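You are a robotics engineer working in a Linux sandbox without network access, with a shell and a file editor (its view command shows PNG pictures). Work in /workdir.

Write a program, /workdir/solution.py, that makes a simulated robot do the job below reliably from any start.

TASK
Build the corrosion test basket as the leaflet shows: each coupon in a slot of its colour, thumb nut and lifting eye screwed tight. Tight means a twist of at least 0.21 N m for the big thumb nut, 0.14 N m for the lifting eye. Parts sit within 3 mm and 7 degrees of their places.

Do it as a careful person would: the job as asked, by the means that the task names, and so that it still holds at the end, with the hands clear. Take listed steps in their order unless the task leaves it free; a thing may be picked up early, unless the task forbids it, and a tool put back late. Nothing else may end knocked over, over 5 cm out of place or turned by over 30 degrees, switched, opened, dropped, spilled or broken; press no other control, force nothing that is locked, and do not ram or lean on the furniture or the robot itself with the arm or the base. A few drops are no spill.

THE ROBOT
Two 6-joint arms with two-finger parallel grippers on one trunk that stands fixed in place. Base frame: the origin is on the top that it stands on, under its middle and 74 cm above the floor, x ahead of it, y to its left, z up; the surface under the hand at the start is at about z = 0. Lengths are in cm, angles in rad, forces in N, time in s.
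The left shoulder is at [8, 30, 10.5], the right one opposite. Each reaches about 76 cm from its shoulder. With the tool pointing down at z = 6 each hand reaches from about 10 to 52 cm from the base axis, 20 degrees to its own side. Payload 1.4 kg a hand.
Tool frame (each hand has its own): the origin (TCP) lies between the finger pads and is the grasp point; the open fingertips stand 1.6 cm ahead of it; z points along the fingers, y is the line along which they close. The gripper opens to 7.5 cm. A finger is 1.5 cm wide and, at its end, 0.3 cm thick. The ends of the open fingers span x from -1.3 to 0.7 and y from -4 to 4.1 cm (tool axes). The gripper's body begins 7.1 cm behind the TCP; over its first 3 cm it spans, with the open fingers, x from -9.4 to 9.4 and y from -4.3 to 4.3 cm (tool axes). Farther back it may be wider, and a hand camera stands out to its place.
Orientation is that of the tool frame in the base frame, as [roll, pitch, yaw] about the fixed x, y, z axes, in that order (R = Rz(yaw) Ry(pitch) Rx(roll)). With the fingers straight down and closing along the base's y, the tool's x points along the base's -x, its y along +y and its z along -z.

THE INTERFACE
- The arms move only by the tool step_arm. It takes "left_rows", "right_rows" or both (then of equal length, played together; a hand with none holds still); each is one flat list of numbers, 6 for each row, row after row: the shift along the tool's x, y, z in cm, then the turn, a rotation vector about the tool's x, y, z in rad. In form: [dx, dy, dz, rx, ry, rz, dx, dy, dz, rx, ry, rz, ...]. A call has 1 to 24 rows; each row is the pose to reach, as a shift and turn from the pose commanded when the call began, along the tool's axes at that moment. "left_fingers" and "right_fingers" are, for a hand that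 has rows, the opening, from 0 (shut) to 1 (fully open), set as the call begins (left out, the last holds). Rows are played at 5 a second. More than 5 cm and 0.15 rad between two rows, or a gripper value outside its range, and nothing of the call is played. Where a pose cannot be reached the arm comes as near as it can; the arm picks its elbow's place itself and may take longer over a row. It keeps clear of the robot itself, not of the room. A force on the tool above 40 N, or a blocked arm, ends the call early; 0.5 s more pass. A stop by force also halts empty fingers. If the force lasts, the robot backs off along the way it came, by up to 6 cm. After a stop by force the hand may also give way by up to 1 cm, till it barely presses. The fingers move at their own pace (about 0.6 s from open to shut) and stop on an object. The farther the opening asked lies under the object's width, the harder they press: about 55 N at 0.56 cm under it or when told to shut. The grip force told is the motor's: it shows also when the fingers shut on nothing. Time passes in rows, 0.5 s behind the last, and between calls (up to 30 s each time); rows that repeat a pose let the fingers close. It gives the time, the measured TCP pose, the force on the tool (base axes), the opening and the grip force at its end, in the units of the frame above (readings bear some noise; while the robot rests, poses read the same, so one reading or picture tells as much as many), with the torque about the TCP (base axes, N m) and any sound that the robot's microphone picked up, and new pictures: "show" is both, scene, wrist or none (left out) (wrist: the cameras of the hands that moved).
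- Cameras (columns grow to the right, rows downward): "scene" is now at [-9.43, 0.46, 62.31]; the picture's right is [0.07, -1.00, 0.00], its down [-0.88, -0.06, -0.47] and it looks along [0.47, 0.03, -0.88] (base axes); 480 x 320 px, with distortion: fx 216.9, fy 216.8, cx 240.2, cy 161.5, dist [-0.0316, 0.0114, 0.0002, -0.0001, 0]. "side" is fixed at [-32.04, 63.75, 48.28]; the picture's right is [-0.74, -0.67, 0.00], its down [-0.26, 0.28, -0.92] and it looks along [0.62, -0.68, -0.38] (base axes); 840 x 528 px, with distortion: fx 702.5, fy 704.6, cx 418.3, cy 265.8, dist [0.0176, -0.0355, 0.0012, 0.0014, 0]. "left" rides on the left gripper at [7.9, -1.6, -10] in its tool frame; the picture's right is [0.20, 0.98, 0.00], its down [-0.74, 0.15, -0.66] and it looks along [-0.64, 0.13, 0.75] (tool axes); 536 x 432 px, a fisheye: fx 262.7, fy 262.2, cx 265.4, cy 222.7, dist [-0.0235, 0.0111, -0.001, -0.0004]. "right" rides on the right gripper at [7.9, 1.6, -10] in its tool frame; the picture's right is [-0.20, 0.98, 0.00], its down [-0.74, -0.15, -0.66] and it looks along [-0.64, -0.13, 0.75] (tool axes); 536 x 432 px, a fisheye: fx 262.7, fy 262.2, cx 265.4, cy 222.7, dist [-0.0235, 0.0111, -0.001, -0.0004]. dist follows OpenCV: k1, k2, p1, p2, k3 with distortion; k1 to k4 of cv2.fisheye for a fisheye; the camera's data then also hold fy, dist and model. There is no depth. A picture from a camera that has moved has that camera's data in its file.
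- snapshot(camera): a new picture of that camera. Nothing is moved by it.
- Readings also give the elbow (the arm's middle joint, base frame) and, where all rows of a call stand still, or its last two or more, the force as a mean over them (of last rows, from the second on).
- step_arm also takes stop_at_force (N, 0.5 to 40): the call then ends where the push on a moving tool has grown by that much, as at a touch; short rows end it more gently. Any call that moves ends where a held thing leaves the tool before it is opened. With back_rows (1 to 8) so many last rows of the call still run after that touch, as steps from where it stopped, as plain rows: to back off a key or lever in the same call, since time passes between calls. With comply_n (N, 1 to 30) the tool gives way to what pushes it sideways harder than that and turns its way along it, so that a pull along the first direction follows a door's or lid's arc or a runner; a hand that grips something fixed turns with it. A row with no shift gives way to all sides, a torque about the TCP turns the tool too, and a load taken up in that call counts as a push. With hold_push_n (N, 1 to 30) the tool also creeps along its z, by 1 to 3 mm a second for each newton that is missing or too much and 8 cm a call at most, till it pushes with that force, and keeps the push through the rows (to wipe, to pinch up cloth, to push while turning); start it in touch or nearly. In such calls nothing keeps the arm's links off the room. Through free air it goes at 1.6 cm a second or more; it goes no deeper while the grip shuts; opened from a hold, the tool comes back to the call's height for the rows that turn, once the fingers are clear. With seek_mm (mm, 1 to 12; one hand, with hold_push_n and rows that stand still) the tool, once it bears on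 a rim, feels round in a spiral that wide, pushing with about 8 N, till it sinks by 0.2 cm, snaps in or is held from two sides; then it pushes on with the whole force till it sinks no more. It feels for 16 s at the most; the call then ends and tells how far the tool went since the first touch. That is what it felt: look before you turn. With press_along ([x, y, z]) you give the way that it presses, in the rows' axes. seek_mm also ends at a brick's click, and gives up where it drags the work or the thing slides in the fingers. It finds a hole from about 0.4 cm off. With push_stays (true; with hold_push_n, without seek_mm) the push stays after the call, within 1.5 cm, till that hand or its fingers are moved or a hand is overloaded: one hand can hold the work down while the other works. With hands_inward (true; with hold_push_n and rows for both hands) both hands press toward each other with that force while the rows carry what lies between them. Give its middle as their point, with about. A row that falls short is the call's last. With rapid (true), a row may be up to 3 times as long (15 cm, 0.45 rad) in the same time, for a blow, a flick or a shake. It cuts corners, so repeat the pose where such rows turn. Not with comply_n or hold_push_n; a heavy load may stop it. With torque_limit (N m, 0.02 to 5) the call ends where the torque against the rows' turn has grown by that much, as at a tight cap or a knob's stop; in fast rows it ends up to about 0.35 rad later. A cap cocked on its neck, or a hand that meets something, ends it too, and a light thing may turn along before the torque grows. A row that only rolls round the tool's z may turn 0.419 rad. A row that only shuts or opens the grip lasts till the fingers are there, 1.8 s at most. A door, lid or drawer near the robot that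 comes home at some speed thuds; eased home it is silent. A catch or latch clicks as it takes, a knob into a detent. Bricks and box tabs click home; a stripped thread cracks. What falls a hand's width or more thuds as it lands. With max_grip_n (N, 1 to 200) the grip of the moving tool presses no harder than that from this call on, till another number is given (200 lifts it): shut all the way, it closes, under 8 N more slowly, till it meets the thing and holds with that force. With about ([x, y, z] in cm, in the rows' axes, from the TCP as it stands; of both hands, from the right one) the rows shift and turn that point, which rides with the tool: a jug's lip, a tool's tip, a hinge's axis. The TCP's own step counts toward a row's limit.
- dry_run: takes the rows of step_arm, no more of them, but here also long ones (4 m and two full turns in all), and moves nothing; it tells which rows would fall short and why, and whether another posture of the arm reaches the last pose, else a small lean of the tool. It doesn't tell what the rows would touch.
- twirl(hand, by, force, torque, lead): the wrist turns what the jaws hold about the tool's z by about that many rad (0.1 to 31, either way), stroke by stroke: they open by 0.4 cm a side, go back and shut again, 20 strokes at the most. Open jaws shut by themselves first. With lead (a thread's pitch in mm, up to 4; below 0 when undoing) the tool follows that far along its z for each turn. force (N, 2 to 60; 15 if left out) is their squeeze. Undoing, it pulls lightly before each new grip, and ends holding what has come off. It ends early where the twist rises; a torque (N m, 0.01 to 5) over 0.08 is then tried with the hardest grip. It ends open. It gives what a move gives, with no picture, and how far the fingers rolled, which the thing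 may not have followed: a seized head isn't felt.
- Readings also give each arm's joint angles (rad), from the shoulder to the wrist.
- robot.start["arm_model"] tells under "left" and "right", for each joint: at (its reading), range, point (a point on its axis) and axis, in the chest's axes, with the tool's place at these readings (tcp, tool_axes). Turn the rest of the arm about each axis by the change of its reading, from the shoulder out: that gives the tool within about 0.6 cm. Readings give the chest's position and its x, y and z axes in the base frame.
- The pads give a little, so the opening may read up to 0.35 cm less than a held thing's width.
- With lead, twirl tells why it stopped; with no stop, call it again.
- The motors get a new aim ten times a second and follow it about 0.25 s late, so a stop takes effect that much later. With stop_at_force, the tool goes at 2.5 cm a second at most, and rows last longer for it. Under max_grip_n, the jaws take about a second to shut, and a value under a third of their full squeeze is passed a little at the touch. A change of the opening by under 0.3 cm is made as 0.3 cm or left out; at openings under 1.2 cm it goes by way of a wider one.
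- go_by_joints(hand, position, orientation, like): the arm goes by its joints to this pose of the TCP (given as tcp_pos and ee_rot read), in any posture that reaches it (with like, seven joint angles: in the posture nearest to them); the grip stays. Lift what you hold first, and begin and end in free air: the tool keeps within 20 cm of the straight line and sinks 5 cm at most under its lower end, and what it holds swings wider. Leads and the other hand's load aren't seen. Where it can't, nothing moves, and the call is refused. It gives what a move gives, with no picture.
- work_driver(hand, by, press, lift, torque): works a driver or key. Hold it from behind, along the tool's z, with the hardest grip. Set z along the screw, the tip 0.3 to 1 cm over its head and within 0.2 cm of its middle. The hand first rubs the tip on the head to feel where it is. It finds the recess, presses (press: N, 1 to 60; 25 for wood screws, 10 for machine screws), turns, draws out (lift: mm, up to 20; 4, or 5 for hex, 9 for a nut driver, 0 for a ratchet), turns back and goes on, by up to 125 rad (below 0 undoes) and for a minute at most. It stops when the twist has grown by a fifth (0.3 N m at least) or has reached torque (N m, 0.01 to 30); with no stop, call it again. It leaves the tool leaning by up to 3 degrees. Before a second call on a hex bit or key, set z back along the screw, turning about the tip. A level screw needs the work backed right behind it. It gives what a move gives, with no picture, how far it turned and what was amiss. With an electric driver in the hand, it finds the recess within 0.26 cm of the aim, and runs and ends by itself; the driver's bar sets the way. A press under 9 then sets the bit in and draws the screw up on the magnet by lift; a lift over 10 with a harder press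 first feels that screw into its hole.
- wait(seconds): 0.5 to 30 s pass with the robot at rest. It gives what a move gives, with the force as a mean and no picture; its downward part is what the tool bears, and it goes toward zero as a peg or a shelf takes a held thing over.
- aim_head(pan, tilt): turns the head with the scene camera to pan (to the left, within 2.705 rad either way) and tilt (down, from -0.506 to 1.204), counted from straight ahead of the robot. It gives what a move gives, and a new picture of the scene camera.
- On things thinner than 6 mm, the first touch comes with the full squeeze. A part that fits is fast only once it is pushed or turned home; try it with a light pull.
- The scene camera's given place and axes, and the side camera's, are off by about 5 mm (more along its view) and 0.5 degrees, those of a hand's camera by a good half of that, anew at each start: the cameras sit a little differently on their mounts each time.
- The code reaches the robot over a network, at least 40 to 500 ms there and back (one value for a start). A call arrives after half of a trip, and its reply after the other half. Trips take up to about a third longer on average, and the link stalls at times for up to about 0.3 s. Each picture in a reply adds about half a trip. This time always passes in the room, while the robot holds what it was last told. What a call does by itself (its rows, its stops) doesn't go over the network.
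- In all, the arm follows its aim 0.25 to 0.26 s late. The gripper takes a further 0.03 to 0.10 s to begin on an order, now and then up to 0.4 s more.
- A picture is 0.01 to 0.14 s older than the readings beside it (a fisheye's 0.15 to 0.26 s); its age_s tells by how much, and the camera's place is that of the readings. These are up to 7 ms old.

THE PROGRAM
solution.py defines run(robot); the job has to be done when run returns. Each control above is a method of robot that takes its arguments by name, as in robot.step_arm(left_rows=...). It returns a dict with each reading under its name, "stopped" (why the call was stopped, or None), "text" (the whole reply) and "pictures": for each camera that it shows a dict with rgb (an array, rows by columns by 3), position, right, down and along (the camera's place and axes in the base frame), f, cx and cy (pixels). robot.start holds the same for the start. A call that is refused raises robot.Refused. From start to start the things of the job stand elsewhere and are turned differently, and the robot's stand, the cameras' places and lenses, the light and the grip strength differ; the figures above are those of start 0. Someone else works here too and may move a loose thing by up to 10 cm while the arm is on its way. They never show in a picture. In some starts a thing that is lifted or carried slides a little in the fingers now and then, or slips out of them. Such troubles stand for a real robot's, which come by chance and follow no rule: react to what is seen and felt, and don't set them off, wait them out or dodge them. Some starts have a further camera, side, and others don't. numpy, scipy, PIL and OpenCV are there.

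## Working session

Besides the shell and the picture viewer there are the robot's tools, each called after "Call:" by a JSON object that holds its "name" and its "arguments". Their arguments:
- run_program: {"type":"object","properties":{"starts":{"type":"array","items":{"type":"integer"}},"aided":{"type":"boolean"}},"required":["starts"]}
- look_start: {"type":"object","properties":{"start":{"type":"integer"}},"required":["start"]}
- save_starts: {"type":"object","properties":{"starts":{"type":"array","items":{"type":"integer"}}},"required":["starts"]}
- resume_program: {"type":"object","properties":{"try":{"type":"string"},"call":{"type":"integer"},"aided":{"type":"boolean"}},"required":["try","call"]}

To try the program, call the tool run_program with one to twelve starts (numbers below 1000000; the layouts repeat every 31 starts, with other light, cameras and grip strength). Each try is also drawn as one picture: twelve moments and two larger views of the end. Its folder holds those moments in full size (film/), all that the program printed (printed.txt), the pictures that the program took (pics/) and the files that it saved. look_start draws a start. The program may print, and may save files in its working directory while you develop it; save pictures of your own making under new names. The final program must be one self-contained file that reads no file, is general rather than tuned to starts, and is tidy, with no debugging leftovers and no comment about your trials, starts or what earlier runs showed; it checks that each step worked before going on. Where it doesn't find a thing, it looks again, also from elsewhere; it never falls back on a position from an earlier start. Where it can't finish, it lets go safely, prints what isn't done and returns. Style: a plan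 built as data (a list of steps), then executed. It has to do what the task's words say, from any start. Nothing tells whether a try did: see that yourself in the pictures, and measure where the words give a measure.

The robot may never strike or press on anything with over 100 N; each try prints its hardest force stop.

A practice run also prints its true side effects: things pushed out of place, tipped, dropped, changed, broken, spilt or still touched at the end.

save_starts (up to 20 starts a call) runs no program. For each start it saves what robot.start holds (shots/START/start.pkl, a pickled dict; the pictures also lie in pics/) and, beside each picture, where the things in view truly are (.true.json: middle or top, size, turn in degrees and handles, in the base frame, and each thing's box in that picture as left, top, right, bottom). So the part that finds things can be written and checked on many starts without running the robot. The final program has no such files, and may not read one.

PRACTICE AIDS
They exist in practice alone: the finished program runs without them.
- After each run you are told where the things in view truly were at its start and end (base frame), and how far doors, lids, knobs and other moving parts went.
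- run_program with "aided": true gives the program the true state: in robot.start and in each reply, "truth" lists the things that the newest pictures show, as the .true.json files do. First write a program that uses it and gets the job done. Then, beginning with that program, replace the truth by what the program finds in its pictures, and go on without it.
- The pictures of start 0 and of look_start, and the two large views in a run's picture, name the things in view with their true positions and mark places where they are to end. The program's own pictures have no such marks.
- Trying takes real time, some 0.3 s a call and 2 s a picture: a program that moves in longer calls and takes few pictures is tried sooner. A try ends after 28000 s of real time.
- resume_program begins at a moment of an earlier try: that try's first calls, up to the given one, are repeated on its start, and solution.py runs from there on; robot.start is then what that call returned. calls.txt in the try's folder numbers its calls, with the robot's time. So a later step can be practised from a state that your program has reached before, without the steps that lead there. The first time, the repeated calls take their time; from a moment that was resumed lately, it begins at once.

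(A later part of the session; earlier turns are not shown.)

View /workdir/runs/049_start235/film.png

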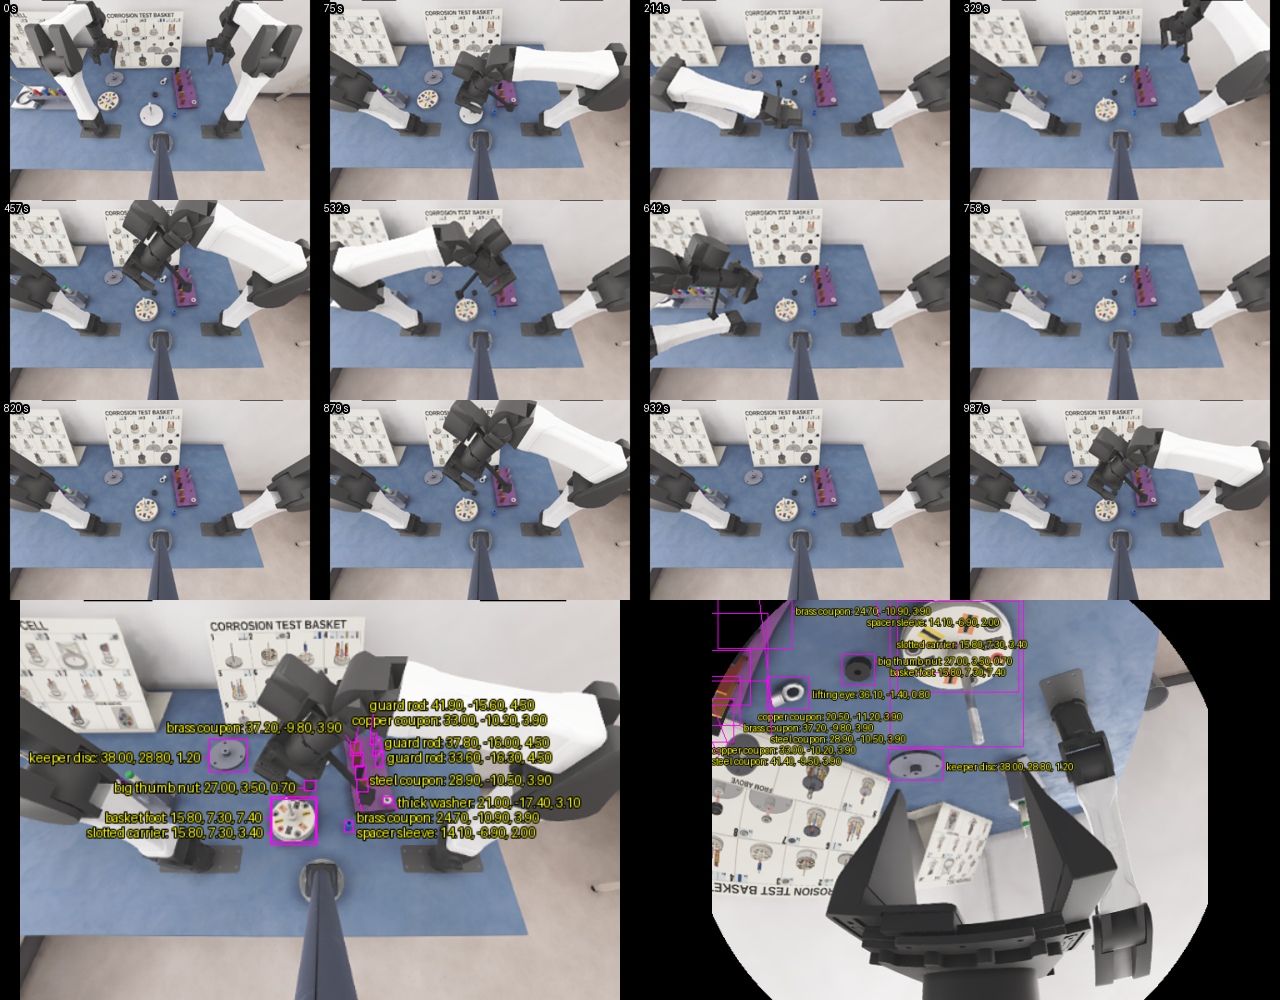

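```bash
cd /workdir && ls runs/049_start235 runs/049_start235/pics | head -40; sed -n 56,102p runs/049_start235/calls.txt | cut -c1-220; sed -n 75,221p src/f_arm.py
```

```text
runs/049_start235:
calls.txt
film
film.png
fits
log.txt
pics
printed.txt
sees
solution.py
states

runs/049_start235/pics:
000_left.json
000_left.png
000_right.json
000_right.png
000_scene.json
000_scene.png
000_side.json
000_side.png
001_left.json
001_left.png
005_right.json
005_right.png
009_scene.json
009_scene.png
010_scene.json
010_scene.png
014_left.json
014_left.png
017_left.json
017_left.png
020_left.json
020_left.png
022_left.json
022_left.png
025_left.json
025_left.png
028_left.json
56 147.9 s snapshot
57 151.4 s step_arm
58 152.8 s step_arm
59 155.3 s step_arm
60 157.7 s step_arm
61 160.3 s step_arm
62 162.2 s step_arm
63 164.2 s step_arm
64 166.2 s step_arm
65 168.3 s step_arm
66 170.7 s step_arm
67 172.1 s step_arm
68 174.6 s step_arm
69 177.0 s step_arm
70 178.8 s step_arm
71 180.5 s step_arm
72 182.9 s step_arm
73 185.3 s step_arm
74 187.2 s step_arm
75 189.0 s step_arm
76 191.4 s step_arm
77 193.9 s step_arm
78 196.0 s step_arm
79 197.8 s step_arm
80 200.3 s step_arm
81 202.7 s step_arm
82 204.8 s step_arm
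83 206.8 s step_arm
84 209.2 s step_arm
85 211.7 s step_arm
86 213.5 s step_arm
87 215.8 s step_arm
88 218.2 s step_arm
89 220.7 s step_arm
90 222.7 s step_arm
91 225.1 s step_arm
92 227.5 s step_arm
93 230.0 s step_arm
94 232.0 s step_arm
95 234.6 s step_arm
96 237.1 s step_arm
97 239.5 s step_arm
98 241.6 s step_arm
99 244.0 s step_arm
100 245.6 s step_arm
101 247.6 s step_arm
102 253.4 s step_arm
class Arm:
    """One arm. Poses given to it and told by it are true ones: the calibration is applied here."""

    FRICTION = np.array([5, 9, 10, 10, 9, 6]) * 1e-3
    DITHER = np.array([5, 10, -12, 12, 10, 8]) * 1e-3
    STIFFNESS = np.array([80, 80, 80, 10, 10, 10])
    OPEN = 7.5

    def __init__(self, robot, side, calibration):
        self.robot, self.side, self.calibration = robot, side, calibration
        self.take_in(robot.start)
        self.mount = inv(forward(side, self.read)) @ View(robot.start["pictures"][side]).pose
        self.aim, self.aim_known = self.read, False
        self.droop, self.load, self.parked = np.zeros(6), 0.0, False
        self.handle, self.shunned = None, []

    def take_in(self, reply):
        T = np.eye(4)
        T[:3, :3] = Rotation.from_euler("xyz", reply[self.side + "_ee_rot"]).as_matrix()
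        T[:3, 3] = reply[self.side + "_tcp_pos"]
        self.read = inverse(self.side, T)
        self.gap = reply[self.side + "_finger_gap"]
        self.force = np.array(reply[self.side + "_ft_force"])
        self.torque = np.array(reply[self.side + "_wrist_torque"])

    @property
    def joints(self):
        return self.read + self.calibration.joint_errors(self.side, self.read)

    @property
    def pose(self):
        return self.pose_at(self.joints)

    def pose_at(self, q, state=None):
        return self.calibration.base_error(self.side, state) @ forward(self.side, q)

    def joints_at(self, T):
        return inverse(self.side, inv(self.calibration.base_error(self.side)) @ T)

    def camera(self, state=None):
        q = self.read + self.calibration.joint_errors(self.side, self.read, state)
        return self.pose_at(q, state) @ self.mount @ self.calibration.mount_error(self.side, state)

    def look(self):
        view = View(self.robot.snapshot(camera=self.side)["pictures"][self.side])
        view.pose = self.camera()
        return view

    def reading_for(self, q):
        return q - self.calibration.joint_errors(self.side, q)

    def slack(self, T):
        """How far the joints stay inside their limits at tool pose T, or a stack of poses.

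        It is below zero out of reach, and next to none near a posture that the arm has failed to get to."""
        q = self.reading_for(self.joints_at(T))
        slack = np.minimum(q - JOINT_LOW, JOINT_HIGH - q).min(-1)
        for other in self.shunned:
            slack = np.minimum(slack, np.maximum(np.linalg.norm((q - other) * JOINT_LEVERS, axis=-1) / 10 - 0.5, 0.01))
        return slack

    def solve(self, T):
        if self.slack(T) < -0.02:
            raise Trouble(f"the {self.side} arm cannot reach a pose")
        return self.joints_at(T)

    def rows_to(self, start, end, turn):
        """Joint angles from start to end, in steps that are short enough for a row each."""
        rows = np.array([start, end])
        while True:
            poses = forward(self.side, rows)
            steps = np.array([twist(inv(A) @ B) for A, B in zip(poses, poses[1:])])
            if (np.linalg.norm(steps.reshape(-1, 2, 3), axis=2) < [4.5, turn]).all():
                return list(rows[1:])
            rows = np.linspace(start, end, len(rows) + 1)

    def play(self, commands, opening=None, **options):
        """Sends joint commands as rows."""
        commands = np.r_[[self.aim], np.clip(commands, JOINT_LOW + 0.002, JOINT_HIGH - 0.002)]
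        turn = 0.4 if options.get("rapid") else 0.135
        rows = [row for start, end in zip(commands, commands[1:]) for row in self.rows_to(start, end, turn)]
        if opening is not None:
            options[self.side + "_fingers"] = float(np.clip(opening / self.OPEN, 0, 1))
        for first in range(0, len(rows), 24):
            chunk, back = rows[first:first + 24], inv(forward(self.side, self.aim))
            flat = [float(x) for T in forward(self.side, chunk) for x in twist(back @ T)]
            try:
                reply = self.robot.step_arm(**{self.side + "_rows": flat}, **options)
            except self.robot.Refused as refusal:
                raise Trouble(f"a move of the {self.side} arm was refused: {refusal}") from refusal
            self.take_in(reply)
            self.aim = chunk[-1]
            if reply["stopped"] or "out of reach" in reply["text"]:
                self.shunned += [] if reply["stopped"] else [commands[-1]]
                self.aim, self.aim_known = self.read, False
                raise Trouble(f"the {self.side} arm was stopped: {reply['stopped'] or 'out of reach'}")

    def command_for(self, path, push=0.0):
        """The joint commands under which the arm, with its load and a downward push, rests at these true angles."""
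        path = np.atleast_2d(path)
        heights = forward(self.side, (path[:, None] + 1e-4 * np.eye(7, 6)).reshape(-1, 6))[:, 2, 3].reshape(-1, 7)
        sag = (self.load - push) * (heights[:, :6] - heights[:, 6:]) / 1e-4 / 100 / self.STIFFNESS
        return self.reading_for(path) + sag + self.droop

    def follow(self, path, push=0.0, **options):
        """Goes through true joint angles, leading each joint by what its friction holds back."""
        wanted = self.command_for(path, push)
        led = wanted + self.FRICTION * np.clip(np.diff(np.r_[[self.joints], path], axis=0) / 0.001, -1, 1)
        self.play(np.r_[led, led[-1:], wanted[-1:]], **options)

    def straight(self, T, start=None, pace=1.5, **options):
        """Moves the tool along a straight line, pace cm a row."""
        start = self.pose if start is None else start
        step = twist(inv(start) @ T)
        count = int(max(norm(step[:3]) / pace, norm(step[3:]) / (0.05 * pace))) + 1
        self.follow([self.solve(between(start, T, (i + 1) / count)) for i in range(count)], **options)

    def rub(self, T):
        """Circles closely about a pose, pushing down lightly."""
        self.follow([self.solve(moved(T, polar(0.15 * (i < 12), i * PI / 3))) for i in range(13)], push=1.6)

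    def miss(self, T, point):
        """How far a point that rides with the tool is from where tool pose T would have it."""
        return apply(self.pose, point) - apply(T, point)

    def settle(self, T, point=AXIS, within=0.12, tries=2):
        """Shakes the joints out of their friction, ever less, until the point is where tool pose T has it."""
        wanted = self.solve(T)
        for _ in range(tries + (not self.aim_known)):
            askew = norm(twist(inv(T) @ self.pose)[3:])
            if self.aim_known and norm(self.miss(T, point) * [1, 1, 0.5]) < within and askew < 0.2 * within:
                return
            shakes = [size * (-1) ** i * self.DITHER for i, size in enumerate(np.linspace(2.4, 0.6, 7))] + [0]
            self.play([self.command_for(wanted)[0] + shake for shake in shakes])
            if self.aim_known:
                self.droop = np.clip(self.droop + 0.6 * (wanted - self.joints), -0.04, 0.04)
            else:
                self.aim, self.aim_known, self.droop = self.read, True, np.zeros(6)

    def twisting(self):
        """The clockwise torque that the hand exerts: the mean of the reading and of what the roll joint's lag tells."""
        return (self.torque[2] + (self.read[5] - self.aim[5] - self.FRICTION[5]) * self.STIFFNESS[5]) / 2

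    def fingers(self, opening, force=200, rows=3):
        self.play([self.aim] * rows, opening, max_grip_n=force)
```

```bash
cd /workdir && grep -n "KINDS" -A22 src/e1_parts.py | sed -n 1,60p; grep -n "class Thing" -A90 src/e1_parts.py
```

```text
160:KINDS = {
161-    "foot": (foot_edges, [cylinder(6, 0, 1.5), cylinder(0.3, 1.5, 3, *PIN[:2]), cylinder(0.4, 1.5, ROD_TOP)]),
162-    "carrier": (carrier_edges, [cylinder(5.6, 0, 1.8), cylinder(1.2, 1.8, 3.6)]),
163-    "sleeve": (sleeve_edges, [cylinder(0.9, 0, 4)]),
164-    "coupon": (coupon_edges, [slab(1, 0.15, 0, 7)]),
165-    "guard": (guard_edges, [cylinder(0.5, 0, 7.1), cylinder(0.3, 7.1, 8.1)]),
166-    "keeper": (keeper_edges, [cylinder(5.6, 0, 0.8), cylinder(1.2, 0.8, 2.4)]),
167-    "washer": (washer_edges, [cylinder(1.25, 0, 0.5)]),
168-    "nut": (nut_edges, [cylinder(1.6, 0, 1.3)]),
169-    "eye": (eye_edges, [cylinder(1.05, 0, 1.8), slab(1.55, 0.35, 1.8, 4.6)]),
170-    "rack": (rack_edges, [slab(12.8, 5.5, 0, 1.8)]),
171-}
172-LYING_EDGES = {"guard": lying_guard_edges, "eye": lambda eye: eye_edges(eye, 0.045)}
173-# How a part can rest on a level top: the height of its middle, the tilt of its axis, and its roll about that axis.
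174-RESTS = {
175-    "sleeve": [(2.0, 0, 0), (0.9, PI / 2, 0)],
176-    "coupon": [(0.15, PI / 2, 0), (1.0, PI / 2, PI / 2)],
177-    "guard": [(0.5, PI / 2, 0), (4.05, 0, 0)],
178-    "washer": [(0.25, 0, 0)],
179-    "nut": [(0.65, 0, 0)],
180-    "eye": [(0.89, 103 * DEG, 0)],
181-}
182-REVERSIBLE = ("sleeve", "coupon")
--
190:    T[..., :3, 3] = places[..., :3] - KINDS[kind][1][-1][-1] / 2 * T[..., :3, 2]
191-    return T
192-
193-
194-def at_rest(kind, T):
195-    """The poses in which a part can rest on the bench at the place T, the usual one first."""
196-    return [T @ lain(kind, (0, 0, height, 0, tilt, roll)) for height, tilt, roll in RESTS.get(kind, ())] or [T]
197-
198-
199-def corners(x, y, half_x, half_y, radius, low, high, yaw=0.0, margin=0.0):
200-    rim = np.array([polar(1, (i + 0.5) * PI / 8) for i in range(16)])
201-    rim = rim * (radius + margin) + np.sign(rim) * [half_x, half_y, 0]
202-    return apply(at(x, y, 0, yaw), np.r_[rim + low * UP, rim + (high + margin) * UP])
203-
204-
205-def distances(points, blocks):
206-    """Distance from each point to each block; a block's row is followed by its yaw."""
207-    x, y, half_x, half_y, radius, low, high, yaw = blocks.T
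208-    dx, dy, z = points[..., 0, None] - x, points[..., 1, None] - y, points[..., 2, None]
209-    u, v = np.abs(dx * np.cos(yaw) + dy * np.sin(yaw)) - half_x, np.abs(dy * np.cos(yaw) - dx * np.sin(yaw)) - half_y
210-    level = np.hypot(np.maximum(u, 0), np.maximum(v, 0)) + np.minimum(np.maximum(u, v), 0) - radius
211-    upright = np.maximum(low - z, z - high)
212-    return np.hypot(np.maximum(level, 0), np.maximum(upright, 0)) + np.minimum(np.maximum(level, upright), 0)
--
223:        self.edges, self.shape = KINDS[kind]
224-        self.sighted, self.posture, self.mishaps = False, np.eye(4), 0
225-        self.origin = self.target = None
226-
227-    @property
228-    def held(self):
229-        return self.bearer is not None and not isinstance(self.bearer, Thing)
230-
231-    @property
232-    def pose(self):
233-        return self.local if self.bearer is None else self.bearer.pose @ self.local
234-
215:class Thing:
216-    """A part or the rack. Its pose is kept relative to what bears it: another thing, a hand, or the bench (None).
217-
218-    posture is the way it rests on the bench: its pose relative to the place under its middle.
219-    origin and target, each a relative pose and a bearer, tell where a hand took it and is to put it."""
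220-
221-    def __init__(self, name, kind, local, bearer=None):
222-        self.name, self.kind, self.local, self.bearer = name, kind, local, bearer
223-        self.edges, self.shape = KINDS[kind]
224-        self.sighted, self.posture, self.mishaps = False, np.eye(4), 0
225-        self.origin = self.target = None
226-
227-    @property
228-    def held(self):
229-        return self.bearer is not None and not isinstance(self.bearer, Thing)
230-
231-    @property
232-    def pose(self):
233-        return self.local if self.bearer is None else self.bearer.pose @ self.local
234-
235-    @property
236-    def grounded(self):
237-        """Its pose without the error in the height at which it was seen on the bench."""
238-        return self.pose if self.bearer else moved(self.pose, -(self.pose @ inv(self.posture))[2, 3] * UP)
239-
240-    @property
241-    def middle(self):
242-        return apply(self.pose, (self.shape[-1][-1] if self.kind != "foot" else 2) / 2 * UP)
243-
244-    @property
245-    def lying(self):
246-        return tilt_of(self.pose) > 0.3
247-
248-    @property
249-    def root(self):
250-        return self.bearer.root if isinstance(self.bearer, Thing) else self
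251-
252-    @property
253-    def slotted(self):
254-        """Whether it is a slender part that stands among others in the rack or the carrier."""
255-        return self.kind in ("coupon", "guard") and isinstance(self.bearer, Thing)
256-
257-    def deceives(self, eye):
258-        """Whether it is slotted, and seen from so high or so low that its empty seat might look the same."""
259-        x, y, z = eye - self.middle
260-        return self.slotted and not 0.3 < np.arctan2(np.hypot(x, y), z) < 0.98
261-
262-    def height_over(self, seat):
263-        return apply(inv(seat), self.pose[:3, 3])[2]
264-
265-    def reverse(self):
266-        """Takes its other end for its top."""
267-        turn = end_for_end(self.shape[-1][-1])
268-        self.local, self.posture = self.local @ turn, self.posture @ turn
269-
270-    def solids(self, T):
271-        return [solid_at(T, prism(r, low, high, x, y) if r else block((-hx, -hy, low), (hx, hy, high)))
272-                for x, y, hx, hy, r, low, high in self.shape]
273-
274-    def blocks(self):
275-        T = self.pose
276-        if self.lying:
277-            balls = self.balls()
278-            return [(*cylinder(r, z - r, z + r, x, y), 0)
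279-                    for (x, y, z), r in zip(apply(T, balls[:, :3]), 1.2 * balls[:, 3])]
280-        return [(*apply(T, (x, y, 0))[:2], hx, hy, r, low + T[2, 3], high + T[2, 3], yaw_of(T))
281-                for x, y, hx, hy, r, low, high in self.shape]
282-
283-    def balls(self):
284-        """Balls along the rims of its blocks, in its own axes."""
285-        balls = []
286-        for x, y, hx, hy, r, low, high in self.shape:
287-            size = min(max(hy, r), (high - low) / 2, 0.9)
288-            count = 1 if r <= size else int(4 * r) + 2
289-            ends = [(hx - size, 0, 0), (size - hx, 0, 0)]
290-            plan = [polar(r - size, 2 * PI * i / count) for i in range(count)] if r else ends
291-            for z in np.linspace(low + size, high - size, int((high - low - 2 * size) / 1.2 + 1.8)):
292-                balls += [(x + px, y + py, z, size) for px, py, _ in plan]
293-        return np.array(balls)
294-
295-
```

```bash
cd /workdir && grep -v "  fit[0-9]" runs/049_start238/log.txt | cut -c1-230 | awk '/STATE.*fit coupon 6/{f=1} /STATE.*fit guard rod 1/{f=0} f' | grep -v "=route\|=settle" | head -120
```

```text
[ 230  475.4] STATE 230 10 fit coupon 6
[ 230  475.4] fit <fit coupon 6>
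[ 230  475.4] .fetch <fit coupon 6>
[ 230  475.4] ..review
[ 231  475.4] ..pick coupon 6 grip(2.3 right w0.3 lean 35/35 to carrier)
[ 234  482.5] ...=see True right rack est [ 28.82 -23.99   0.04] yaw -27.3 tilt 0.1
[ 238  491.4] ...=fingers None tcp [ 39.15 -26.65   7.45] lean 35 gap 0.22 F [ 0.9  0.3 -0.6] lag [ 7  0 -4 -8  4 -3]
[ 239  493.0]   ! step_arm stopped in row 6 (right hand): the held thing left the tool; the commanded pose is now the measured one | stopped in row 6 (right hand): the held thing left the tool; the commanded pose is now the measur
[ 239  493.0] TROUBLE the right arm was stopped: stopped in row 6 (right hand): the held thing left the tool; the commanded pose is now the measured one
[ 239  493.0] recover <fit coupon 6>
[ 240  494.4] .=fingers None tcp [ 39.25 -26.77  10.62] lean 35 gap 1.5 F [ 0.2 -0.6  0.6] lag [-1  0 -2  2  0  1]
[ 243  497.9] SIMULATED SLIP at [ 39.3  -26.57  13.27]
[ 243  497.9] TROUBLE simulated slip
[ 243  497.9] recover <fit coupon 6>
[ 244  499.4] .=fingers None tcp [ 39.31 -26.57  13.29] lean 35 gap 1.5 F [-0.2 -0.3  0.1] lag [  1   3 -26  20   4   1]
[ 245  501.2] fit <fit coupon 6>
[ 245  501.2] .fetch <fit coupon 6>
[ 245  501.2] ..review
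[ 246  501.2] ..pick coupon 6 grip(2.3 right w0.3 lean 35/35 to carrier)
[ 248  503.1] ...=see True right rack est [ 28.76 -24.     0.1 ] yaw -26.9 tilt 0.3
[ 252  512.0] ...=fingers None tcp [ 39.3  -26.52   7.48] lean 35 gap 0.24 F [-0.4  0.2 -0.1] lag [ 0 -1 -6  3  2 -2]
[ 253  513.5]   ! step_arm stopped in row 5 (right hand): the held thing left the tool; the commanded pose is now the measured one | stopped in row 5 (right hand): the held thing left the tool; the commanded pose is now the measur
[ 253  513.5] TROUBLE the right arm was stopped: stopped in row 5 (right hand): the held thing left the tool; the commanded pose is now the measured one
[ 253  513.5] recover <fit coupon 6>
[ 254  514.9] .=fingers None tcp [ 39.36 -26.46  10.47] lean 35 gap 1.5 F [ 0.5 -0.2  0.4] lag [0 0 0 0 0 0]
[ 255  516.8] .hunt coupon 6
[ 259  526.4] ..inspect coupon 6 [ 43.82 -27.03]
[ 264  537.4] ...=find [[ 39.36 -26.34  -0.68],0.33] 
[ 264  537.4] ...=see True right coupon 6 est [ 39.69 -27.     0.06] yaw -118.8 tilt 9.8 TRUE [39.8, -25.9, 3.9] z0 0.4 yaw -118.0 tilt 7
[ 264  537.4] ..=inspect [right,] coupon 6 est [ 39.69 -27.     0.06] yaw -118.8 tilt 9.8 TRUE [39.8, -25.9, 3.9] z0 0.4 yaw -118.0 tilt 7
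[ 264  537.4] hunt coupon 6
[ 268  548.8] .inspect coupon 6 [ 43.3  -26.77]
[ 273  560.9] ..=find [[ 38.87 -26.3    6.91],0.41] 
[ 273  560.9] ..=see True right coupon 6 est [ 38.96 -25.75   7.26] yaw 62.0 tilt 173.7 TRUE [39.8, -25.9, 3.9] z0 0.4 yaw -118.0 tilt 7
[ 273  560.9] .=inspect [right,] coupon 6 est [ 38.96 -25.75   7.26] yaw 62.0 tilt 173.7 TRUE [39.8, -25.9, 3.9] z0 0.4 yaw -118.0 tilt 7
[ 273  560.9] .inspect coupon 6 [ 39.27 -26.59]
[ 277  572.0] ..=find [[ 40.04 -26.31   0.56],0.69] 
[ 277  572.0] ..=see True right coupon 6 est [ 40.33 -26.12   0.45] yaw -115.0 tilt 12.8 TRUE [39.8, -25.9, 3.9] z0 0.4 yaw -118.0 tilt 7
[ 277  572.0] .=inspect [right,] coupon 6 est [ 40.33 -26.12   0.45] yaw -115.0 tilt 12.8 TRUE [39.8, -25.9, 3.9] z0 0.4 yaw -118.0 tilt 7
[ 279  576.5] .inspect coupon 6 [39.34 21.33]
[ 286  594.1] ..=find [[34.37 18.52  0.95],0.27] 
[ 286  594.1] .=inspect None coupon 6 est [39.34 24.83  0.95] yaw 0.0 tilt 90.0 TRUE [28.2, 4.3, 5.5] z0 2.0 yaw -137.0 tilt 0
[ 291  611.8] .inspect coupon 6 [ 45.86 -25.1 ]
[ 295  618.7] ..=find [[ 39.02 -25.85   6.6 ],0.52] 
[ 295  618.7] ..=see False right coupon 6 est [ 38.56 -26.61   5.05] yaw -35.8 tilt 143.8 TRUE [39.8, -25.9, 3.9] z0 0.4 yaw -118.0 tilt 7
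[ 295  618.7] ..look_at coupon 6 [left,right]
[ 297  624.9] ...=see False right coupon 6 est [ 38.56 -26.61   5.05] yaw -35.8 tilt 143.8 TRUE [39.8, -25.9, 3.9] z0 0.4 yaw -118.0 tilt 7
[ 300  628.6] ...=see False right coupon 6 est [ 38.56 -26.61   5.05] yaw -35.8 tilt 143.8 TRUE [39.8, -25.9, 3.9] z0 0.4 yaw -118.0 tilt 7
[ 301  628.6] .=inspect None coupon 6 est [ 38.56 -26.61   5.05] yaw -35.8 tilt 143.8 TRUE [39.8, -25.9, 3.9] z0 0.4 yaw -118.0 tilt 7
[ 301  628.6] .inspect coupon 6 [36.6 -6.2]
[ 305  636.5] ..=find [[34.59 -7.63  0.15],0.16] 
[ 305  636.5] .=inspect None coupon 6 est [36.6  -2.7   0.15] yaw 0.0 tilt 90.0 TRUE [29.0, 0.6, 5.5] z0 2.0 yaw 163.0 tilt 4
[ 310  654.8] .inspect coupon 6 [ 44.54 -31.75]
[ 317  673.8] ..=find [[ 51.28 -42.97   1.  ],-0.55] 
[ 317  673.8] .=inspect None coupon 6 est [ 44.54 -28.25   0.15] yaw 0.0 tilt 90.0 TRUE [39.8, -25.9, 3.9] z0 0.4 yaw -118.0 tilt 7
[ 322  689.3] .inspect coupon 6 [ 18.99 -14.04]
[ 329  711.2] ..=find [[ 29.47 -19.1    7.36],0.00] 
[ 329  711.2] .=inspect None coupon 6 est [ 18.99 -10.54   1.95] yaw 0.0 tilt 90.0 TRUE [26.4, -1.7, 5.5] z0 2.0 yaw -77.0 tilt 0
[ 334  726.4] .inspect coupon 6 [ 36.42 -20.26]
[ 344  759.3] ..=find [[ 40.34 -26.17   0.28],0.61] 
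[ 344  759.3] ..=see False left coupon 6 est [ 40.34 -26.17   0.28] yaw 42.2 tilt 14.1 TRUE [39.8, -25.9, 3.9] z0 0.4 yaw -118.0 tilt 7
[ 344  759.3] ..look_at coupon 6 [left,right]
[ 349  780.0] ...=see False right coupon 6 est [ 40.34 -26.17   0.28] yaw 42.2 tilt 14.1 TRUE [39.8, -25.9, 3.9] z0 0.4 yaw -118.0 tilt 7
[ 352  783.3] ...=see False right coupon 6 est [ 40.34 -26.17   0.28] yaw 42.2 tilt 14.1 TRUE [39.8, -25.9, 3.9] z0 0.4 yaw -118.0 tilt 7
[ 353  783.3] .=inspect None coupon 6 est [ 40.34 -26.17   0.28] yaw 42.2 tilt 14.1 TRUE [39.8, -25.9, 3.9] z0 0.4 yaw -118.0 tilt 7
[ 353  783.3] .inspect coupon 6 [ 42.5  -34.39]
[ 357  790.9] ..=find [[ 37.26 -31.37   0.29],0.01] 
[ 357  790.9] .=inspect None coupon 6 est [ 42.5  -30.89   0.15] yaw 0.0 tilt 90.0 TRUE [39.8, -25.9, 3.9] z0 0.4 yaw -118.0 tilt 7
[ 360  799.0] TROUBLE cannot find the coupon 6
[ 360  799.0] recover <fit coupon 6>
[ 361  800.5] .=fingers None tcp [17.89  3.69 19.56] lean 32 gap 7.5 F [-0.3 -0.1 -0.8] lag [ 1  1 -9  3 -3 -2]
[ 362  802.3] fit <fit coupon 6>
[ 362  802.3] .fetch <fit coupon 6>
[ 362  802.3] ..review
[ 363  802.3] ..pick coupon 6 grip(2.3 right w0.3 lean 35/35 to carrier)
[ 365  807.1] ...=see True right coupon 6 est [ 40.42 -25.43  -0.08] yaw -118.7 tilt 9.8 TRUE [39.8, -25.9, 3.9] z0 0.4 yaw -118.0 tilt 7
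[ 365  807.1] ..=pick None tcp [ 38.6  -26.71   9.95] lean 33 gap 2.07 F [-0.6  0.2 -1.1] lag [ 1 -1  0 -5  3 -5]
[ 365  807.1] ..review
[ 366  807.1] ..pick coupon 6 grip(2.3 right w0.3 lean 35/35 to carrier)
[ 368  809.1] ...=see True right coupon 6 est [ 40.35 -25.7   -0.09] yaw -118.6 tilt 9.8 TRUE [39.8, -25.9, 3.9] z0 0.4 yaw -118.0 tilt 7
[ 371  815.5] ...=fingers None tcp [ 38.99 -25.39   7.01] lean 33 gap 0.2 F [-1.3  0.5  1.5] lag [  2   2   6 -17  -5   1]
[ 372  817.6] ..=pick None tcp [ 38.88 -25.44   9.95] lean 33 gap 0.2 F [-1.1 -0.4 -1.4] lag [ 0 -2 -1 -7  4  1]
[ 372  817.6] .insert coupon 6 1.40 0.00
[ 372  817.6] ..take_aim coupon 6 1.40 0
[ 374  822.2] ...=see True right coupon 6 est [22.53 -1.12  6.26] yaw -136.2 tilt 0.3 inhand [ 3.79 -0.08  6.26] TRUE [22.6, -1.4, 10.4] z0 6.9 yaw -137.0 tilt 3
[ 374  822.2] ...=see True right foot est [24.84  1.63  0.06] yaw -76.8 tilt 0.1 TRUE [25.5, 1.8, 7.4] z0 0.0 yaw -77.0 tilt 0
[ 379  832.1] ...=push_to 0.38 to 0.40 rel [-0.16 -0.12  0.78  0.02  0.18 -0.19] F [ 0.  -0.9  0.5]
[ 379  832.1] ..=enter True coupon 6 at -0.62
[ 380  833.8] ..=push_to 1.12 to -0.45 rel [-0.8  -0.2   0.67 -0.32  1.93  0.07] F [1.4 0.2 2.6]
[ 381  835.2] ..=push_to -0.17 to 2.20 rel [ 0.05  0.11  2.03  0.34 -0.04 -0.16] F [-0.3 -0.8 -0.4]
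[ 381  835.2] ..take_aim coupon 6 1.40 0
[ 383  836.8] ...=see True right coupon 6 est [22.86 -1.02  5.08] yaw -135.3 tilt 0.9 inhand [ 3.92 -0.17  6.85] TRUE [22.5, -1.5, 9.9] z0 6.4 yaw -137.0 tilt 2
[ 383  836.8] ...=see True right foot est [24.86  1.63  0.06] yaw -77.0 tilt 0.2 TRUE [25.5, 1.8, 7.4] z0 0.0 yaw -77.0 tilt 0
[ 387  845.4] ...=push_to 0.20 to 0.40 rel [-0.05  0.01  0.6  -0.08  0.16 -0.04] F [ 0.   1.1 -0.1]
[ 387  845.4] ..=enter True coupon 6 at -0.80
[ 388  847.1] ..=push_to 0.54 to -0.45 rel [-0.16 -0.01  0.09  0.08  0.6  -0.03] F [-0.9 -1.2  2.4]
[ 388  847.1] .let_go coupon 6
[ 390  849.4] ..=fingers None tcp [21.75 -1.03  9.96] lean 35 gap 1.21 F [ 0.9 -0.4  0.4] lag [-4  0  0 -5  2  1]
[ 392  851.2] ..=see True right foot est [24.88  1.62  0.03] yaw -77.0 tilt 0.2 TRUE [25.5, 1.8, 7.4] z0 0.0 yaw -77.0 tilt 0
[ 392  851.2] .=see False right coupon 6 est [22.25 -0.83  1.94] yaw -137.0 tilt 0.2 local [  1.8   -3.12   0.4    0.     0.   -60.  ] TRUE [24.0, -0.4, 6.2] z0 2.7 yaw -132.0 tilt 31
[ 392  851.2] .look_at coupon 6 [left,right] 9
[ 394  853.6] ...=see True right foot est [24.87  1.6  -0.  ] yaw -77.0 tilt 0.2 TRUE [25.5, 1.8, 7.4] z0 0.0 yaw -77.0 tilt 0
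[ 394  853.6] ..=see False right coupon 6 est [22.24 -0.85  1.91] yaw -137.0 tilt 0.2 local [  1.8   -3.12   0.4    0.     0.   -60.  ] TRUE [24.0, -0.4, 6.2] z0 2.7 yaw -132.0 tilt 31
[ 397  856.8] ...=see True right foot est [24.82  1.69  0.03] yaw -76.9 tilt 0.2 TRUE [25.5, 1.8, 7.4] z0 0.0 yaw -77.0 tilt 0
[ 397  856.8] ..=see False right coupon 6 est [22.19 -0.76  1.93] yaw -136.9 tilt 0.2 local [  1.8   -3.12   0.4    0.     0.   -60.  ] TRUE [24.0, -0.4, 6.2] z0 2.7 yaw -132.0 tilt 31
[ 400  861.5] ...=see True right foot est [24.73  1.68  0.06] yaw -76.7 tilt 0.3 TRUE [25.5, 1.8, 7.4] z0 0.0 yaw -77.0 tilt 0
[ 400  861.5] ..=see False right coupon 6 est [22.12 -0.79  1.97] yaw -136.7 tilt 0.3 local [  1.8   -3.12   0.4    0.     0.   -60.  ] TRUE [24.0, -0.4, 6.2] z0 2.7 yaw -132.0 tilt 31
[ 406  881.6] ...=see True left foot est [24.85  1.79  0.13] yaw -76.8 tilt 0.4 TRUE [25.5, 1.8, 7.4] z0 0.0 yaw -77.0 tilt 0
[ 406  881.6] ..=see False left coupon 6 est [22.23 -0.69  2.01] yaw -136.8 tilt 0.4 local [  1.8   -3.12   0.4    0.     0.   -60.  ] TRUE [24.0, -0.4, 6.2] z0 2.7 yaw -132.0 tilt 31
[ 409  884.8] ...=see True left foot est [24.91  1.66  0.1 ] yaw -76.9 tilt 0.2 TRUE [25.5, 1.8, 7.4] z0 0.0 yaw -77.0 tilt 0
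[ 409  884.8] ..=see False left coupon 6 est [22.27 -0.8   2.  ] yaw -136.9 tilt 0.2 local [  1.8   -3.12   0.4    0.     0.   -60.  ] TRUE [24.0, -0.4, 6.2] z0 2.7 yaw -132.0 tilt 31
[ 415  903.9] ...=see True right foot est [24.83  1.66  0.04] yaw -76.8 tilt 0.0 TRUE [25.5, 1.8, 7.4] z0 0.0 yaw -77.0 tilt 0
[ 415  903.9] ..=see False right coupon 6 est [22.2  -0.81  1.94] yaw -136.8 tilt 0.0 local [  1.8   -3.12   0.4    0.     0.   -60.  ] TRUE [24.0, -0.4, 6.2] z0 2.7 yaw -132.0 tilt 31
[ 418  906.9] ...=see True right foot est [24.84  1.67  0.07] yaw -76.9 tilt 0.1 TRUE [25.5, 1.8, 7.4] z0 0.0 yaw -77.0 tilt 0
[ 418  906.9] ..=see False right coupon 6 est [22.22 -0.79  1.97] yaw -136.9 tilt 0.1 local [  1.8   -3.12   0.4    0.     0.   -60.  ] TRUE [24.0, -0.4, 6.2] z0 2.7 yaw -132.0 tilt 31
[ 424  926.6] ...=see True left foot est [24.83  1.55  0.04] yaw -76.9 tilt 0.2 TRUE [25.5, 1.8, 7.4] z0 0.0 yaw -77.0 tilt 0
[ 424  926.6] ..=see False left coupon 6 est [22.19 -0.9   1.94] yaw -136.9 tilt 0.2 local [  1.8   -3.12   0.4    0.     0.   -60.  ] TRUE [24.0, -0.4, 6.2] z0 2.7 yaw -132.0 tilt 31
[ 430  947.6] ...=see True right foot est [24.77  1.71  0.1 ] yaw -76.7 tilt 0.2 TRUE [25.5, 1.8, 7.4] z0 0.0 yaw -77.0 tilt 0
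[ 430  947.6] ..=see False right coupon 6 est [22.15 -0.76  1.99] yaw -136.7 tilt 0.2 local [  1.8   -3.12   0.4    0.     0.   -60.  ] TRUE [24.0, -0.4, 6.2] z0 2.7 yaw -132.0 tilt 31
[ 431  947.6] .hunt coupon 6
```

```bash
cd /workdir && for s in 234 241 242; do echo == $s; grep -v "  fit[0-9]" runs/049_start$s/log.txt | cut -c1-210 | tac | awk '{print} /STATE/{exit}' | tac | grep -v "=route\|=settle\|=fingers\|review\|fetch\|recover\|^.\{14\}fit <" | head -42; done
```

```text
== 234
[ 180  378.3] STATE 180 8 fit coupon 4
[ 181  378.3] ..pick coupon 4 grip(2.6 right w0.3 lean 5/5 to carrier)
[ 183  383.9] ...=see True right rack est [ 35.56 -15.33  -0.04] yaw -18.1 tilt 0.1
[ 186  390.0] ..=pick None tcp [ 38.41 -13.07  10.41] lean 5 gap 0.22 F [ 1.7  1.4 -0.3] lag [ 2 -7  5 -2 -4  1]
[ 186  390.0] .insert coupon 4 1.40 0.00
[ 186  390.0] ..take_aim coupon 4 1.40 0
[ 189  394.6] SIMULATED SLIP at [26.85  2.74 12.11]
[ 189  394.6] TROUBLE simulated slip
[ 191  397.8] .hunt coupon 4
[ 195  408.6] ..inspect coupon 4 [29.17 -1.49]
[ 200  421.5] ...=find [[31.64 -3.38  0.15],0.96] 
[ 200  421.5] ...=see True right coupon 4 est [31.49 -2.83 -0.43] yaw -98.9 tilt 88.6 TRUE [29.3, -2.3, 0.2] z0 0.0 yaw -99.0 tilt 90
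[ 200  421.5] ..=inspect [right,] coupon 4 est [31.49 -2.83 -0.43] yaw -98.9 tilt 88.6 TRUE [29.3, -2.3, 0.2] z0 0.0 yaw -99.0 tilt 90
[ 201  421.5] ..locate coupon 4
[ 201  421.5] ...look_at coupon 4 [left,right]
[ 203  430.9] ....=see True right coupon 4 est [31.85 -3.08 -0.19] yaw -98.8 tilt 88.6 TRUE [29.3, -2.3, 0.2] z0 0.0 yaw -99.0 tilt 90
[ 203  430.9] TROUBLE no grip suits the coupon 4
[ 206  434.2] ..locate coupon 4
[ 206  434.2] ...look_at coupon 4 [left,right]
[ 208  440.0] ....=see True right coupon 4 est [31.87 -3.2  -0.2 ] yaw -99.1 tilt 88.6 TRUE [29.3, -2.3, 0.2] z0 0.0 yaw -99.0 tilt 90
[ 208  440.0] TROUBLE no grip suits the coupon 4
[ 210  443.2] hunt coupon 4
[ 214  453.7] .inspect coupon 4 [29.33 -1.51]
[ 219  466.6] ..=find [[31.61 -3.36  0.15],0.96] 
[ 219  466.6] ..=see True right coupon 4 est [31.46 -2.84 -0.4 ] yaw -98.9 tilt 88.9 TRUE [29.3, -2.3, 0.2] z0 0.0 yaw -99.0 tilt 90
[ 219  466.6] .=inspect [right,] coupon 4 est [31.46 -2.84 -0.4 ] yaw -98.9 tilt 88.9 TRUE [29.3, -2.3, 0.2] z0 0.0 yaw -99.0 tilt 90
[ 221  472.4] .inspect coupon 4 [39.44 30.33]
[ 228  488.6] ..=find [[41.98 38.89  0.95],0.31] 
[ 228  488.6]   no overlay OpenCV(4.12.0) /io/opencv/modules/imgproc/src/imgwarp.cpp:1703: error: (-215:Assertion failed) !_map1.empty() in function 'remap'

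[ 228  488.6]   no overlay OpenCV(4.12.0) /io/opencv/modules/imgproc/src/imgwarp.cpp:1703: error: (-215:Assertion failed) !_map1.empty() in function 'remap'

[ 228  488.6]   no overlay OpenCV(4.12.0) /io/opencv/modules/imgproc/src/imgwarp.cpp:1703: error: (-215:Assertion failed) !_map1.empty() in function 'remap'

[ 228  488.6]   no overlay OpenCV(4.12.0) /io/opencv/modules/imgproc/src/imgwarp.cpp:1703: error: (-215:Assertion failed) !_map1.empty() in function 'remap'

[ 228  488.6] ..=see False left coupon 4 est [41.98 38.89  0.95] yaw -17.2 tilt 90.0 TRUE [21.6, 4.0, 5.5] z0 2.0 yaw 141.0 tilt 0
[ 228  488.6] ..look_at coupon 4 [left,right]
[ 230  494.3] ...=see False left coupon 4 est [41.98 38.89  0.95] yaw -17.2 tilt 90.0 TRUE [21.6, 4.0, 5.5] z0 2.0 yaw 141.0 tilt 0
[ 233  497.3] ...=see False left coupon 4 est [41.98 38.89  0.95] yaw -17.2 tilt 90.0 TRUE [21.6, 4.0, 5.5] z0 2.0 yaw 141.0 tilt 0
[ 234  497.3] .=inspect None coupon 4 est [41.98 38.89  0.95] yaw -17.2 tilt 90.0 TRUE [21.6, 4.0, 5.5] z0 2.0 yaw 141.0 tilt 0
[ 239  512.1] .inspect coupon 4 [27.34 -4.05]
== 241
[  99  231.0] STATE 99 5 fit coupon 1
[ 100  231.0] ..pick coupon 1 grip(2.5 left w0.3 lean 10/10 to carrier)
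[ 105  252.4] ...=see True left rack est [24.22 -9.89  0.01] yaw 25.8 tilt 0.2
[ 108  259.1] ..=pick None tcp [ 13.42 -11.83  10.7 ] lean 11 gap 0.23 F [-0.7  0.6 -1.4] lag [ 0  5  5  0 -6 -1]
[ 108  259.1] .insert coupon 1 1.40 0.00
[ 108  259.1] ..take_aim coupon 1 1.40 0
[ 111  263.8] SIMULATED SLIP at [15.36 -5.85 16.69]
[ 111  263.8] TROUBLE simulated slip
[ 113  267.4] .hunt coupon 1
[ 117  277.5] ..inspect coupon 1 [15.38 -6.02]
[ 125  306.3] ...=find [[17.44 -9.01  7.67],0.38] 
[ 125  306.3] ...=see True left coupon 1 est [ 18.13 -10.11   7.14] yaw 107.3 tilt 146.5 TRUE [16.7, -9.4, 4.9] z0 1.8 yaw -68.0 tilt 30
[ 125  306.3] ..=inspect [left,] coupon 1 est [ 18.13 -10.11   7.14] yaw 107.3 tilt 146.5 TRUE [16.7, -9.4, 4.9] z0 1.8 yaw -68.0 tilt 30
[ 126  306.3] ..locate coupon 1
[ 126  306.3] ...look_at coupon 1 [left,right]
[ 131  330.0] ....=see True right coupon 1 est [17.95 -8.73  7.54] yaw 122.1 tilt 146.5 TRUE [16.7, -9.4, 4.9] z0 1.8 yaw -68.0 tilt 30
[ 131  330.0] TROUBLE no grip suits the coupon 1
[ 134  333.7] ..locate coupon 1
[ 134  333.7] ...look_at coupon 1 [left,right]
[ 136  338.1] ....=see True right coupon 1 est [18.12 -8.82  7.44] yaw 121.6 tilt 146.5 TRUE [16.7, -9.4, 4.9] z0 1.8 yaw -68.0 tilt 30
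[ 136  338.1] TROUBLE no grip suits the coupon 1
[ 138  341.8] hunt coupon 1
[ 142  351.5] .inspect coupon 1 [16.  -9.4]
[ 147  363.4] ..=find [[18.   -8.51  7.43],0.33] 
[ 147  363.4] ..=see True right coupon 1 est [17.78 -8.77  7.74] yaw -69.1 tilt 148.3 TRUE [16.7, -9.4, 4.9] z0 1.8 yaw -68.0 tilt 30
[ 147  363.4] .=inspect [right,] coupon 1 est [17.78 -8.77  7.74] yaw -69.1 tilt 148.3 TRUE [16.7, -9.4, 4.9] z0 1.8 yaw -68.0 tilt 30
[ 149  369.7] .inspect coupon 1 [40.66 20.32]
[ 156  387.5] ..=find [[41.33 21.93  0.95],0.27] 
[ 156  387.5] .=inspect None coupon 1 est [40.66 23.82  0.95] yaw 0.0 tilt 90.0 TRUE [33.0, -2.3, 3.9] z0 0.4 yaw -64.0 tilt 0
[ 156  387.5] .inspect coupon 1 [38.43 14.34]
[ 160  396.2] ..=find [[37.28 15.83  0.95],0.20] 
[ 160  396.2] .=inspect None coupon 1 est [38.43 17.84  0.95] yaw 0.0 tilt 90.0 TRUE [33.0, -2.3, 3.9] z0 0.4 yaw -64.0 tilt 0
[ 165  414.8] .inspect coupon 1 [25.71 38.34]
[ 176  450.1] ..=find [[25.05 42.01  1.  ],-0.13] 
[ 176  450.1] .=inspect None coupon 1 est [25.71 41.84  0.15] yaw 0.0 tilt 90.0 TRUE [33.0, -2.3, 3.9] z0 0.4 yaw -64.0 tilt 0
[ 184  477.1] .inspect coupon 1 [17.3  -5.17]
[ 188  483.7] ..=find [[ 18.48 -11.98   6.77],0.30] 
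[ 188  483.7] ..=see False left coupon 1 est [ 18.48 -11.98   6.77] yaw 114.6 tilt 135.2 TRUE [16.7, -9.4, 4.9] z0 1.8 yaw -68.0 tilt 30
[ 188  483.7] ..look_at coupon 1 [left,right]
[ 193  505.1] ...=see False right coupon 1 est [ 18.48 -11.98   6.77] yaw 114.6 tilt 135.2 TRUE [16.7, -9.4, 4.9] z0 1.8 yaw -68.0 tilt 30
[ 196  508.7] ...=see False right coupon 1 est [ 18.48 -11.98   6.77] yaw 114.6 tilt 135.2 TRUE [16.7, -9.4, 4.9] z0 1.8 yaw -68.0 tilt 30
[ 197  508.7] .=inspect None coupon 1 est [ 18.48 -11.98   6.77] yaw 114.6 tilt 135.2 TRUE [16.7, -9.4, 4.9] z0 1.8 yaw -68.0 tilt 30
== 242
[ 286  709.3] STATE 286 10 fit coupon 6
[ 287  709.3] ..pick coupon 6 grip(2.3 left w0.3 lean 40/40 to carrier)
[ 292  730.4] ...=see True left rack est [35.27 -6.93  0.  ] yaw -7.2 tilt 0.1
[ 297  742.9] ..=pick None tcp [46.2  -4.52 10.73] lean 40 gap 0.22 F [-3.3  1.6 -1.8] lag [ -2  -5  17 -10  -5  -2]
[ 297  742.9] .insert coupon 6 1.40 0.00
[ 297  742.9] ..take_aim coupon 6 1.40 0
[ 300  747.4] SIMULATED SLIP at [36.23 -5.09 16.37]
[ 300  747.4] TROUBLE simulated slip
[ 302  751.2] .hunt coupon 6
[ 306  761.6] ..inspect coupon 6 [46.45 -4.19]
[ 314  792.9] ...=find [[48.77 -6.32  1.95],0.79] 
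[ 314  792.9] ...=see True left coupon 6 est [48.8  -6.38  1.95] yaw -94.8 tilt 90.0 TRUE [46.1, -5.1, 2.0] z0 1.8 yaw -93.0 tilt 90
[ 314  792.9] ..=inspect [left,] coupon 6 est [48.8  -6.38  1.95] yaw -94.8 tilt 90.0 TRUE [46.1, -5.1, 2.0] z0 1.8 yaw -93.0 tilt 90
[ 315  792.9] ..locate coupon 6
[ 315  792.9] ...look_at coupon 6 [left,right]
[ 317  803.3] ....=see True left coupon 6 est [48.86 -6.28  1.92] yaw -94.4 tilt 90.0 TRUE [46.1, -5.1, 2.0] z0 1.8 yaw -93.0 tilt 90
[ 317  803.3] TROUBLE no grip suits the coupon 6
[ 320  807.6] ..locate coupon 6
[ 320  807.6] ...look_at coupon 6 [left,right]
[ 322  813.8] ....=see True left coupon 6 est [48.84 -6.32  1.93] yaw -94.3 tilt 90.0 TRUE [46.1, -5.1, 2.0] z0 1.8 yaw -93.0 tilt 90
[ 322  813.8] TROUBLE no grip suits the coupon 6
[ 324  818.1] hunt coupon 6
[ 328  829.5] .inspect coupon 6 [46.45 -4.19]
[ 336  860.3] ..=find [[48.75 -6.3   1.95],0.78] 
[ 336  860.3]   no overlay OpenCV(4.12.0) /io/opencv/modules/imgproc/src/imgwarp.cpp:1703: error: (-215:Assertion failed) !_map1.empty() in function 'remap'

[ 336  860.3]   no overlay OpenCV(4.12.0) /io/opencv/modules/imgproc/src/imgwarp.cpp:1703: error: (-215:Assertion failed) !_map1.empty() in function 'remap'

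[ 336  860.3] ..=see False right coupon 6 est [48.75 -6.3   1.95] yaw -94.3 tilt 90.0 TRUE [46.1, -5.1, 2.0] z0 1.8 yaw -93.0 tilt 90
[ 336  860.3] ..look_at coupon 6 [left,right]
[ 338  865.5] ...=see True right coupon 6 est [48.37 -6.56  2.16] yaw -95.0 tilt 90.0 TRUE [46.1, -5.1, 2.0] z0 1.8 yaw -93.0 tilt 90
[ 338  865.5] .=inspect [right,] coupon 6 est [48.37 -6.56  2.16] yaw -95.0 tilt 90.0 TRUE [46.1, -5.1, 2.0] z0 1.8 yaw -93.0 tilt 90
[ 338  865.5] .inspect coupon 6 [23.4  -1.07]
[ 342  873.5] ..=find [[20.69 -0.82  1.  ],0.03] 
[ 342  873.5] .=inspect None coupon 6 est [23.4   2.43  3.45] yaw 0.0 tilt 90.0 TRUE [18.3, -1.8, 5.5] z0 2.0 yaw 144.0 tilt 0
[ 344  881.7] .inspect coupon 6 [39.15 29.94]
[ 351  900.0] ..=find [[34.69 26.39  0.95],0.24] 
[ 351  900.0] .=inspect None coupon 6 est [39.15 33.44  0.95] yaw 0.0 tilt 90.0 TRUE [18.6, 1.8, 5.5] z0 2.0 yaw -156.0 tilt 0
[ 356  918.3] .inspect coupon 6 [49.28 -5.22]
[ 360  927.0] ..=find [[48.74 -6.37  1.95],0.81] 
[ 360  927.0] ..=see True right coupon 6 est [48.72 -6.24  2.08] yaw -94.6 tilt 90.0 TRUE [46.1, -5.1, 2.0] z0 1.8 yaw -93.0 tilt 90
[ 360  927.0] .=inspect [right,] coupon 6 est [48.72 -6.24  2.08] yaw -94.6 tilt 90.0 TRUE [46.1, -5.1, 2.0] z0 1.8 yaw -93.0 tilt 90
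```

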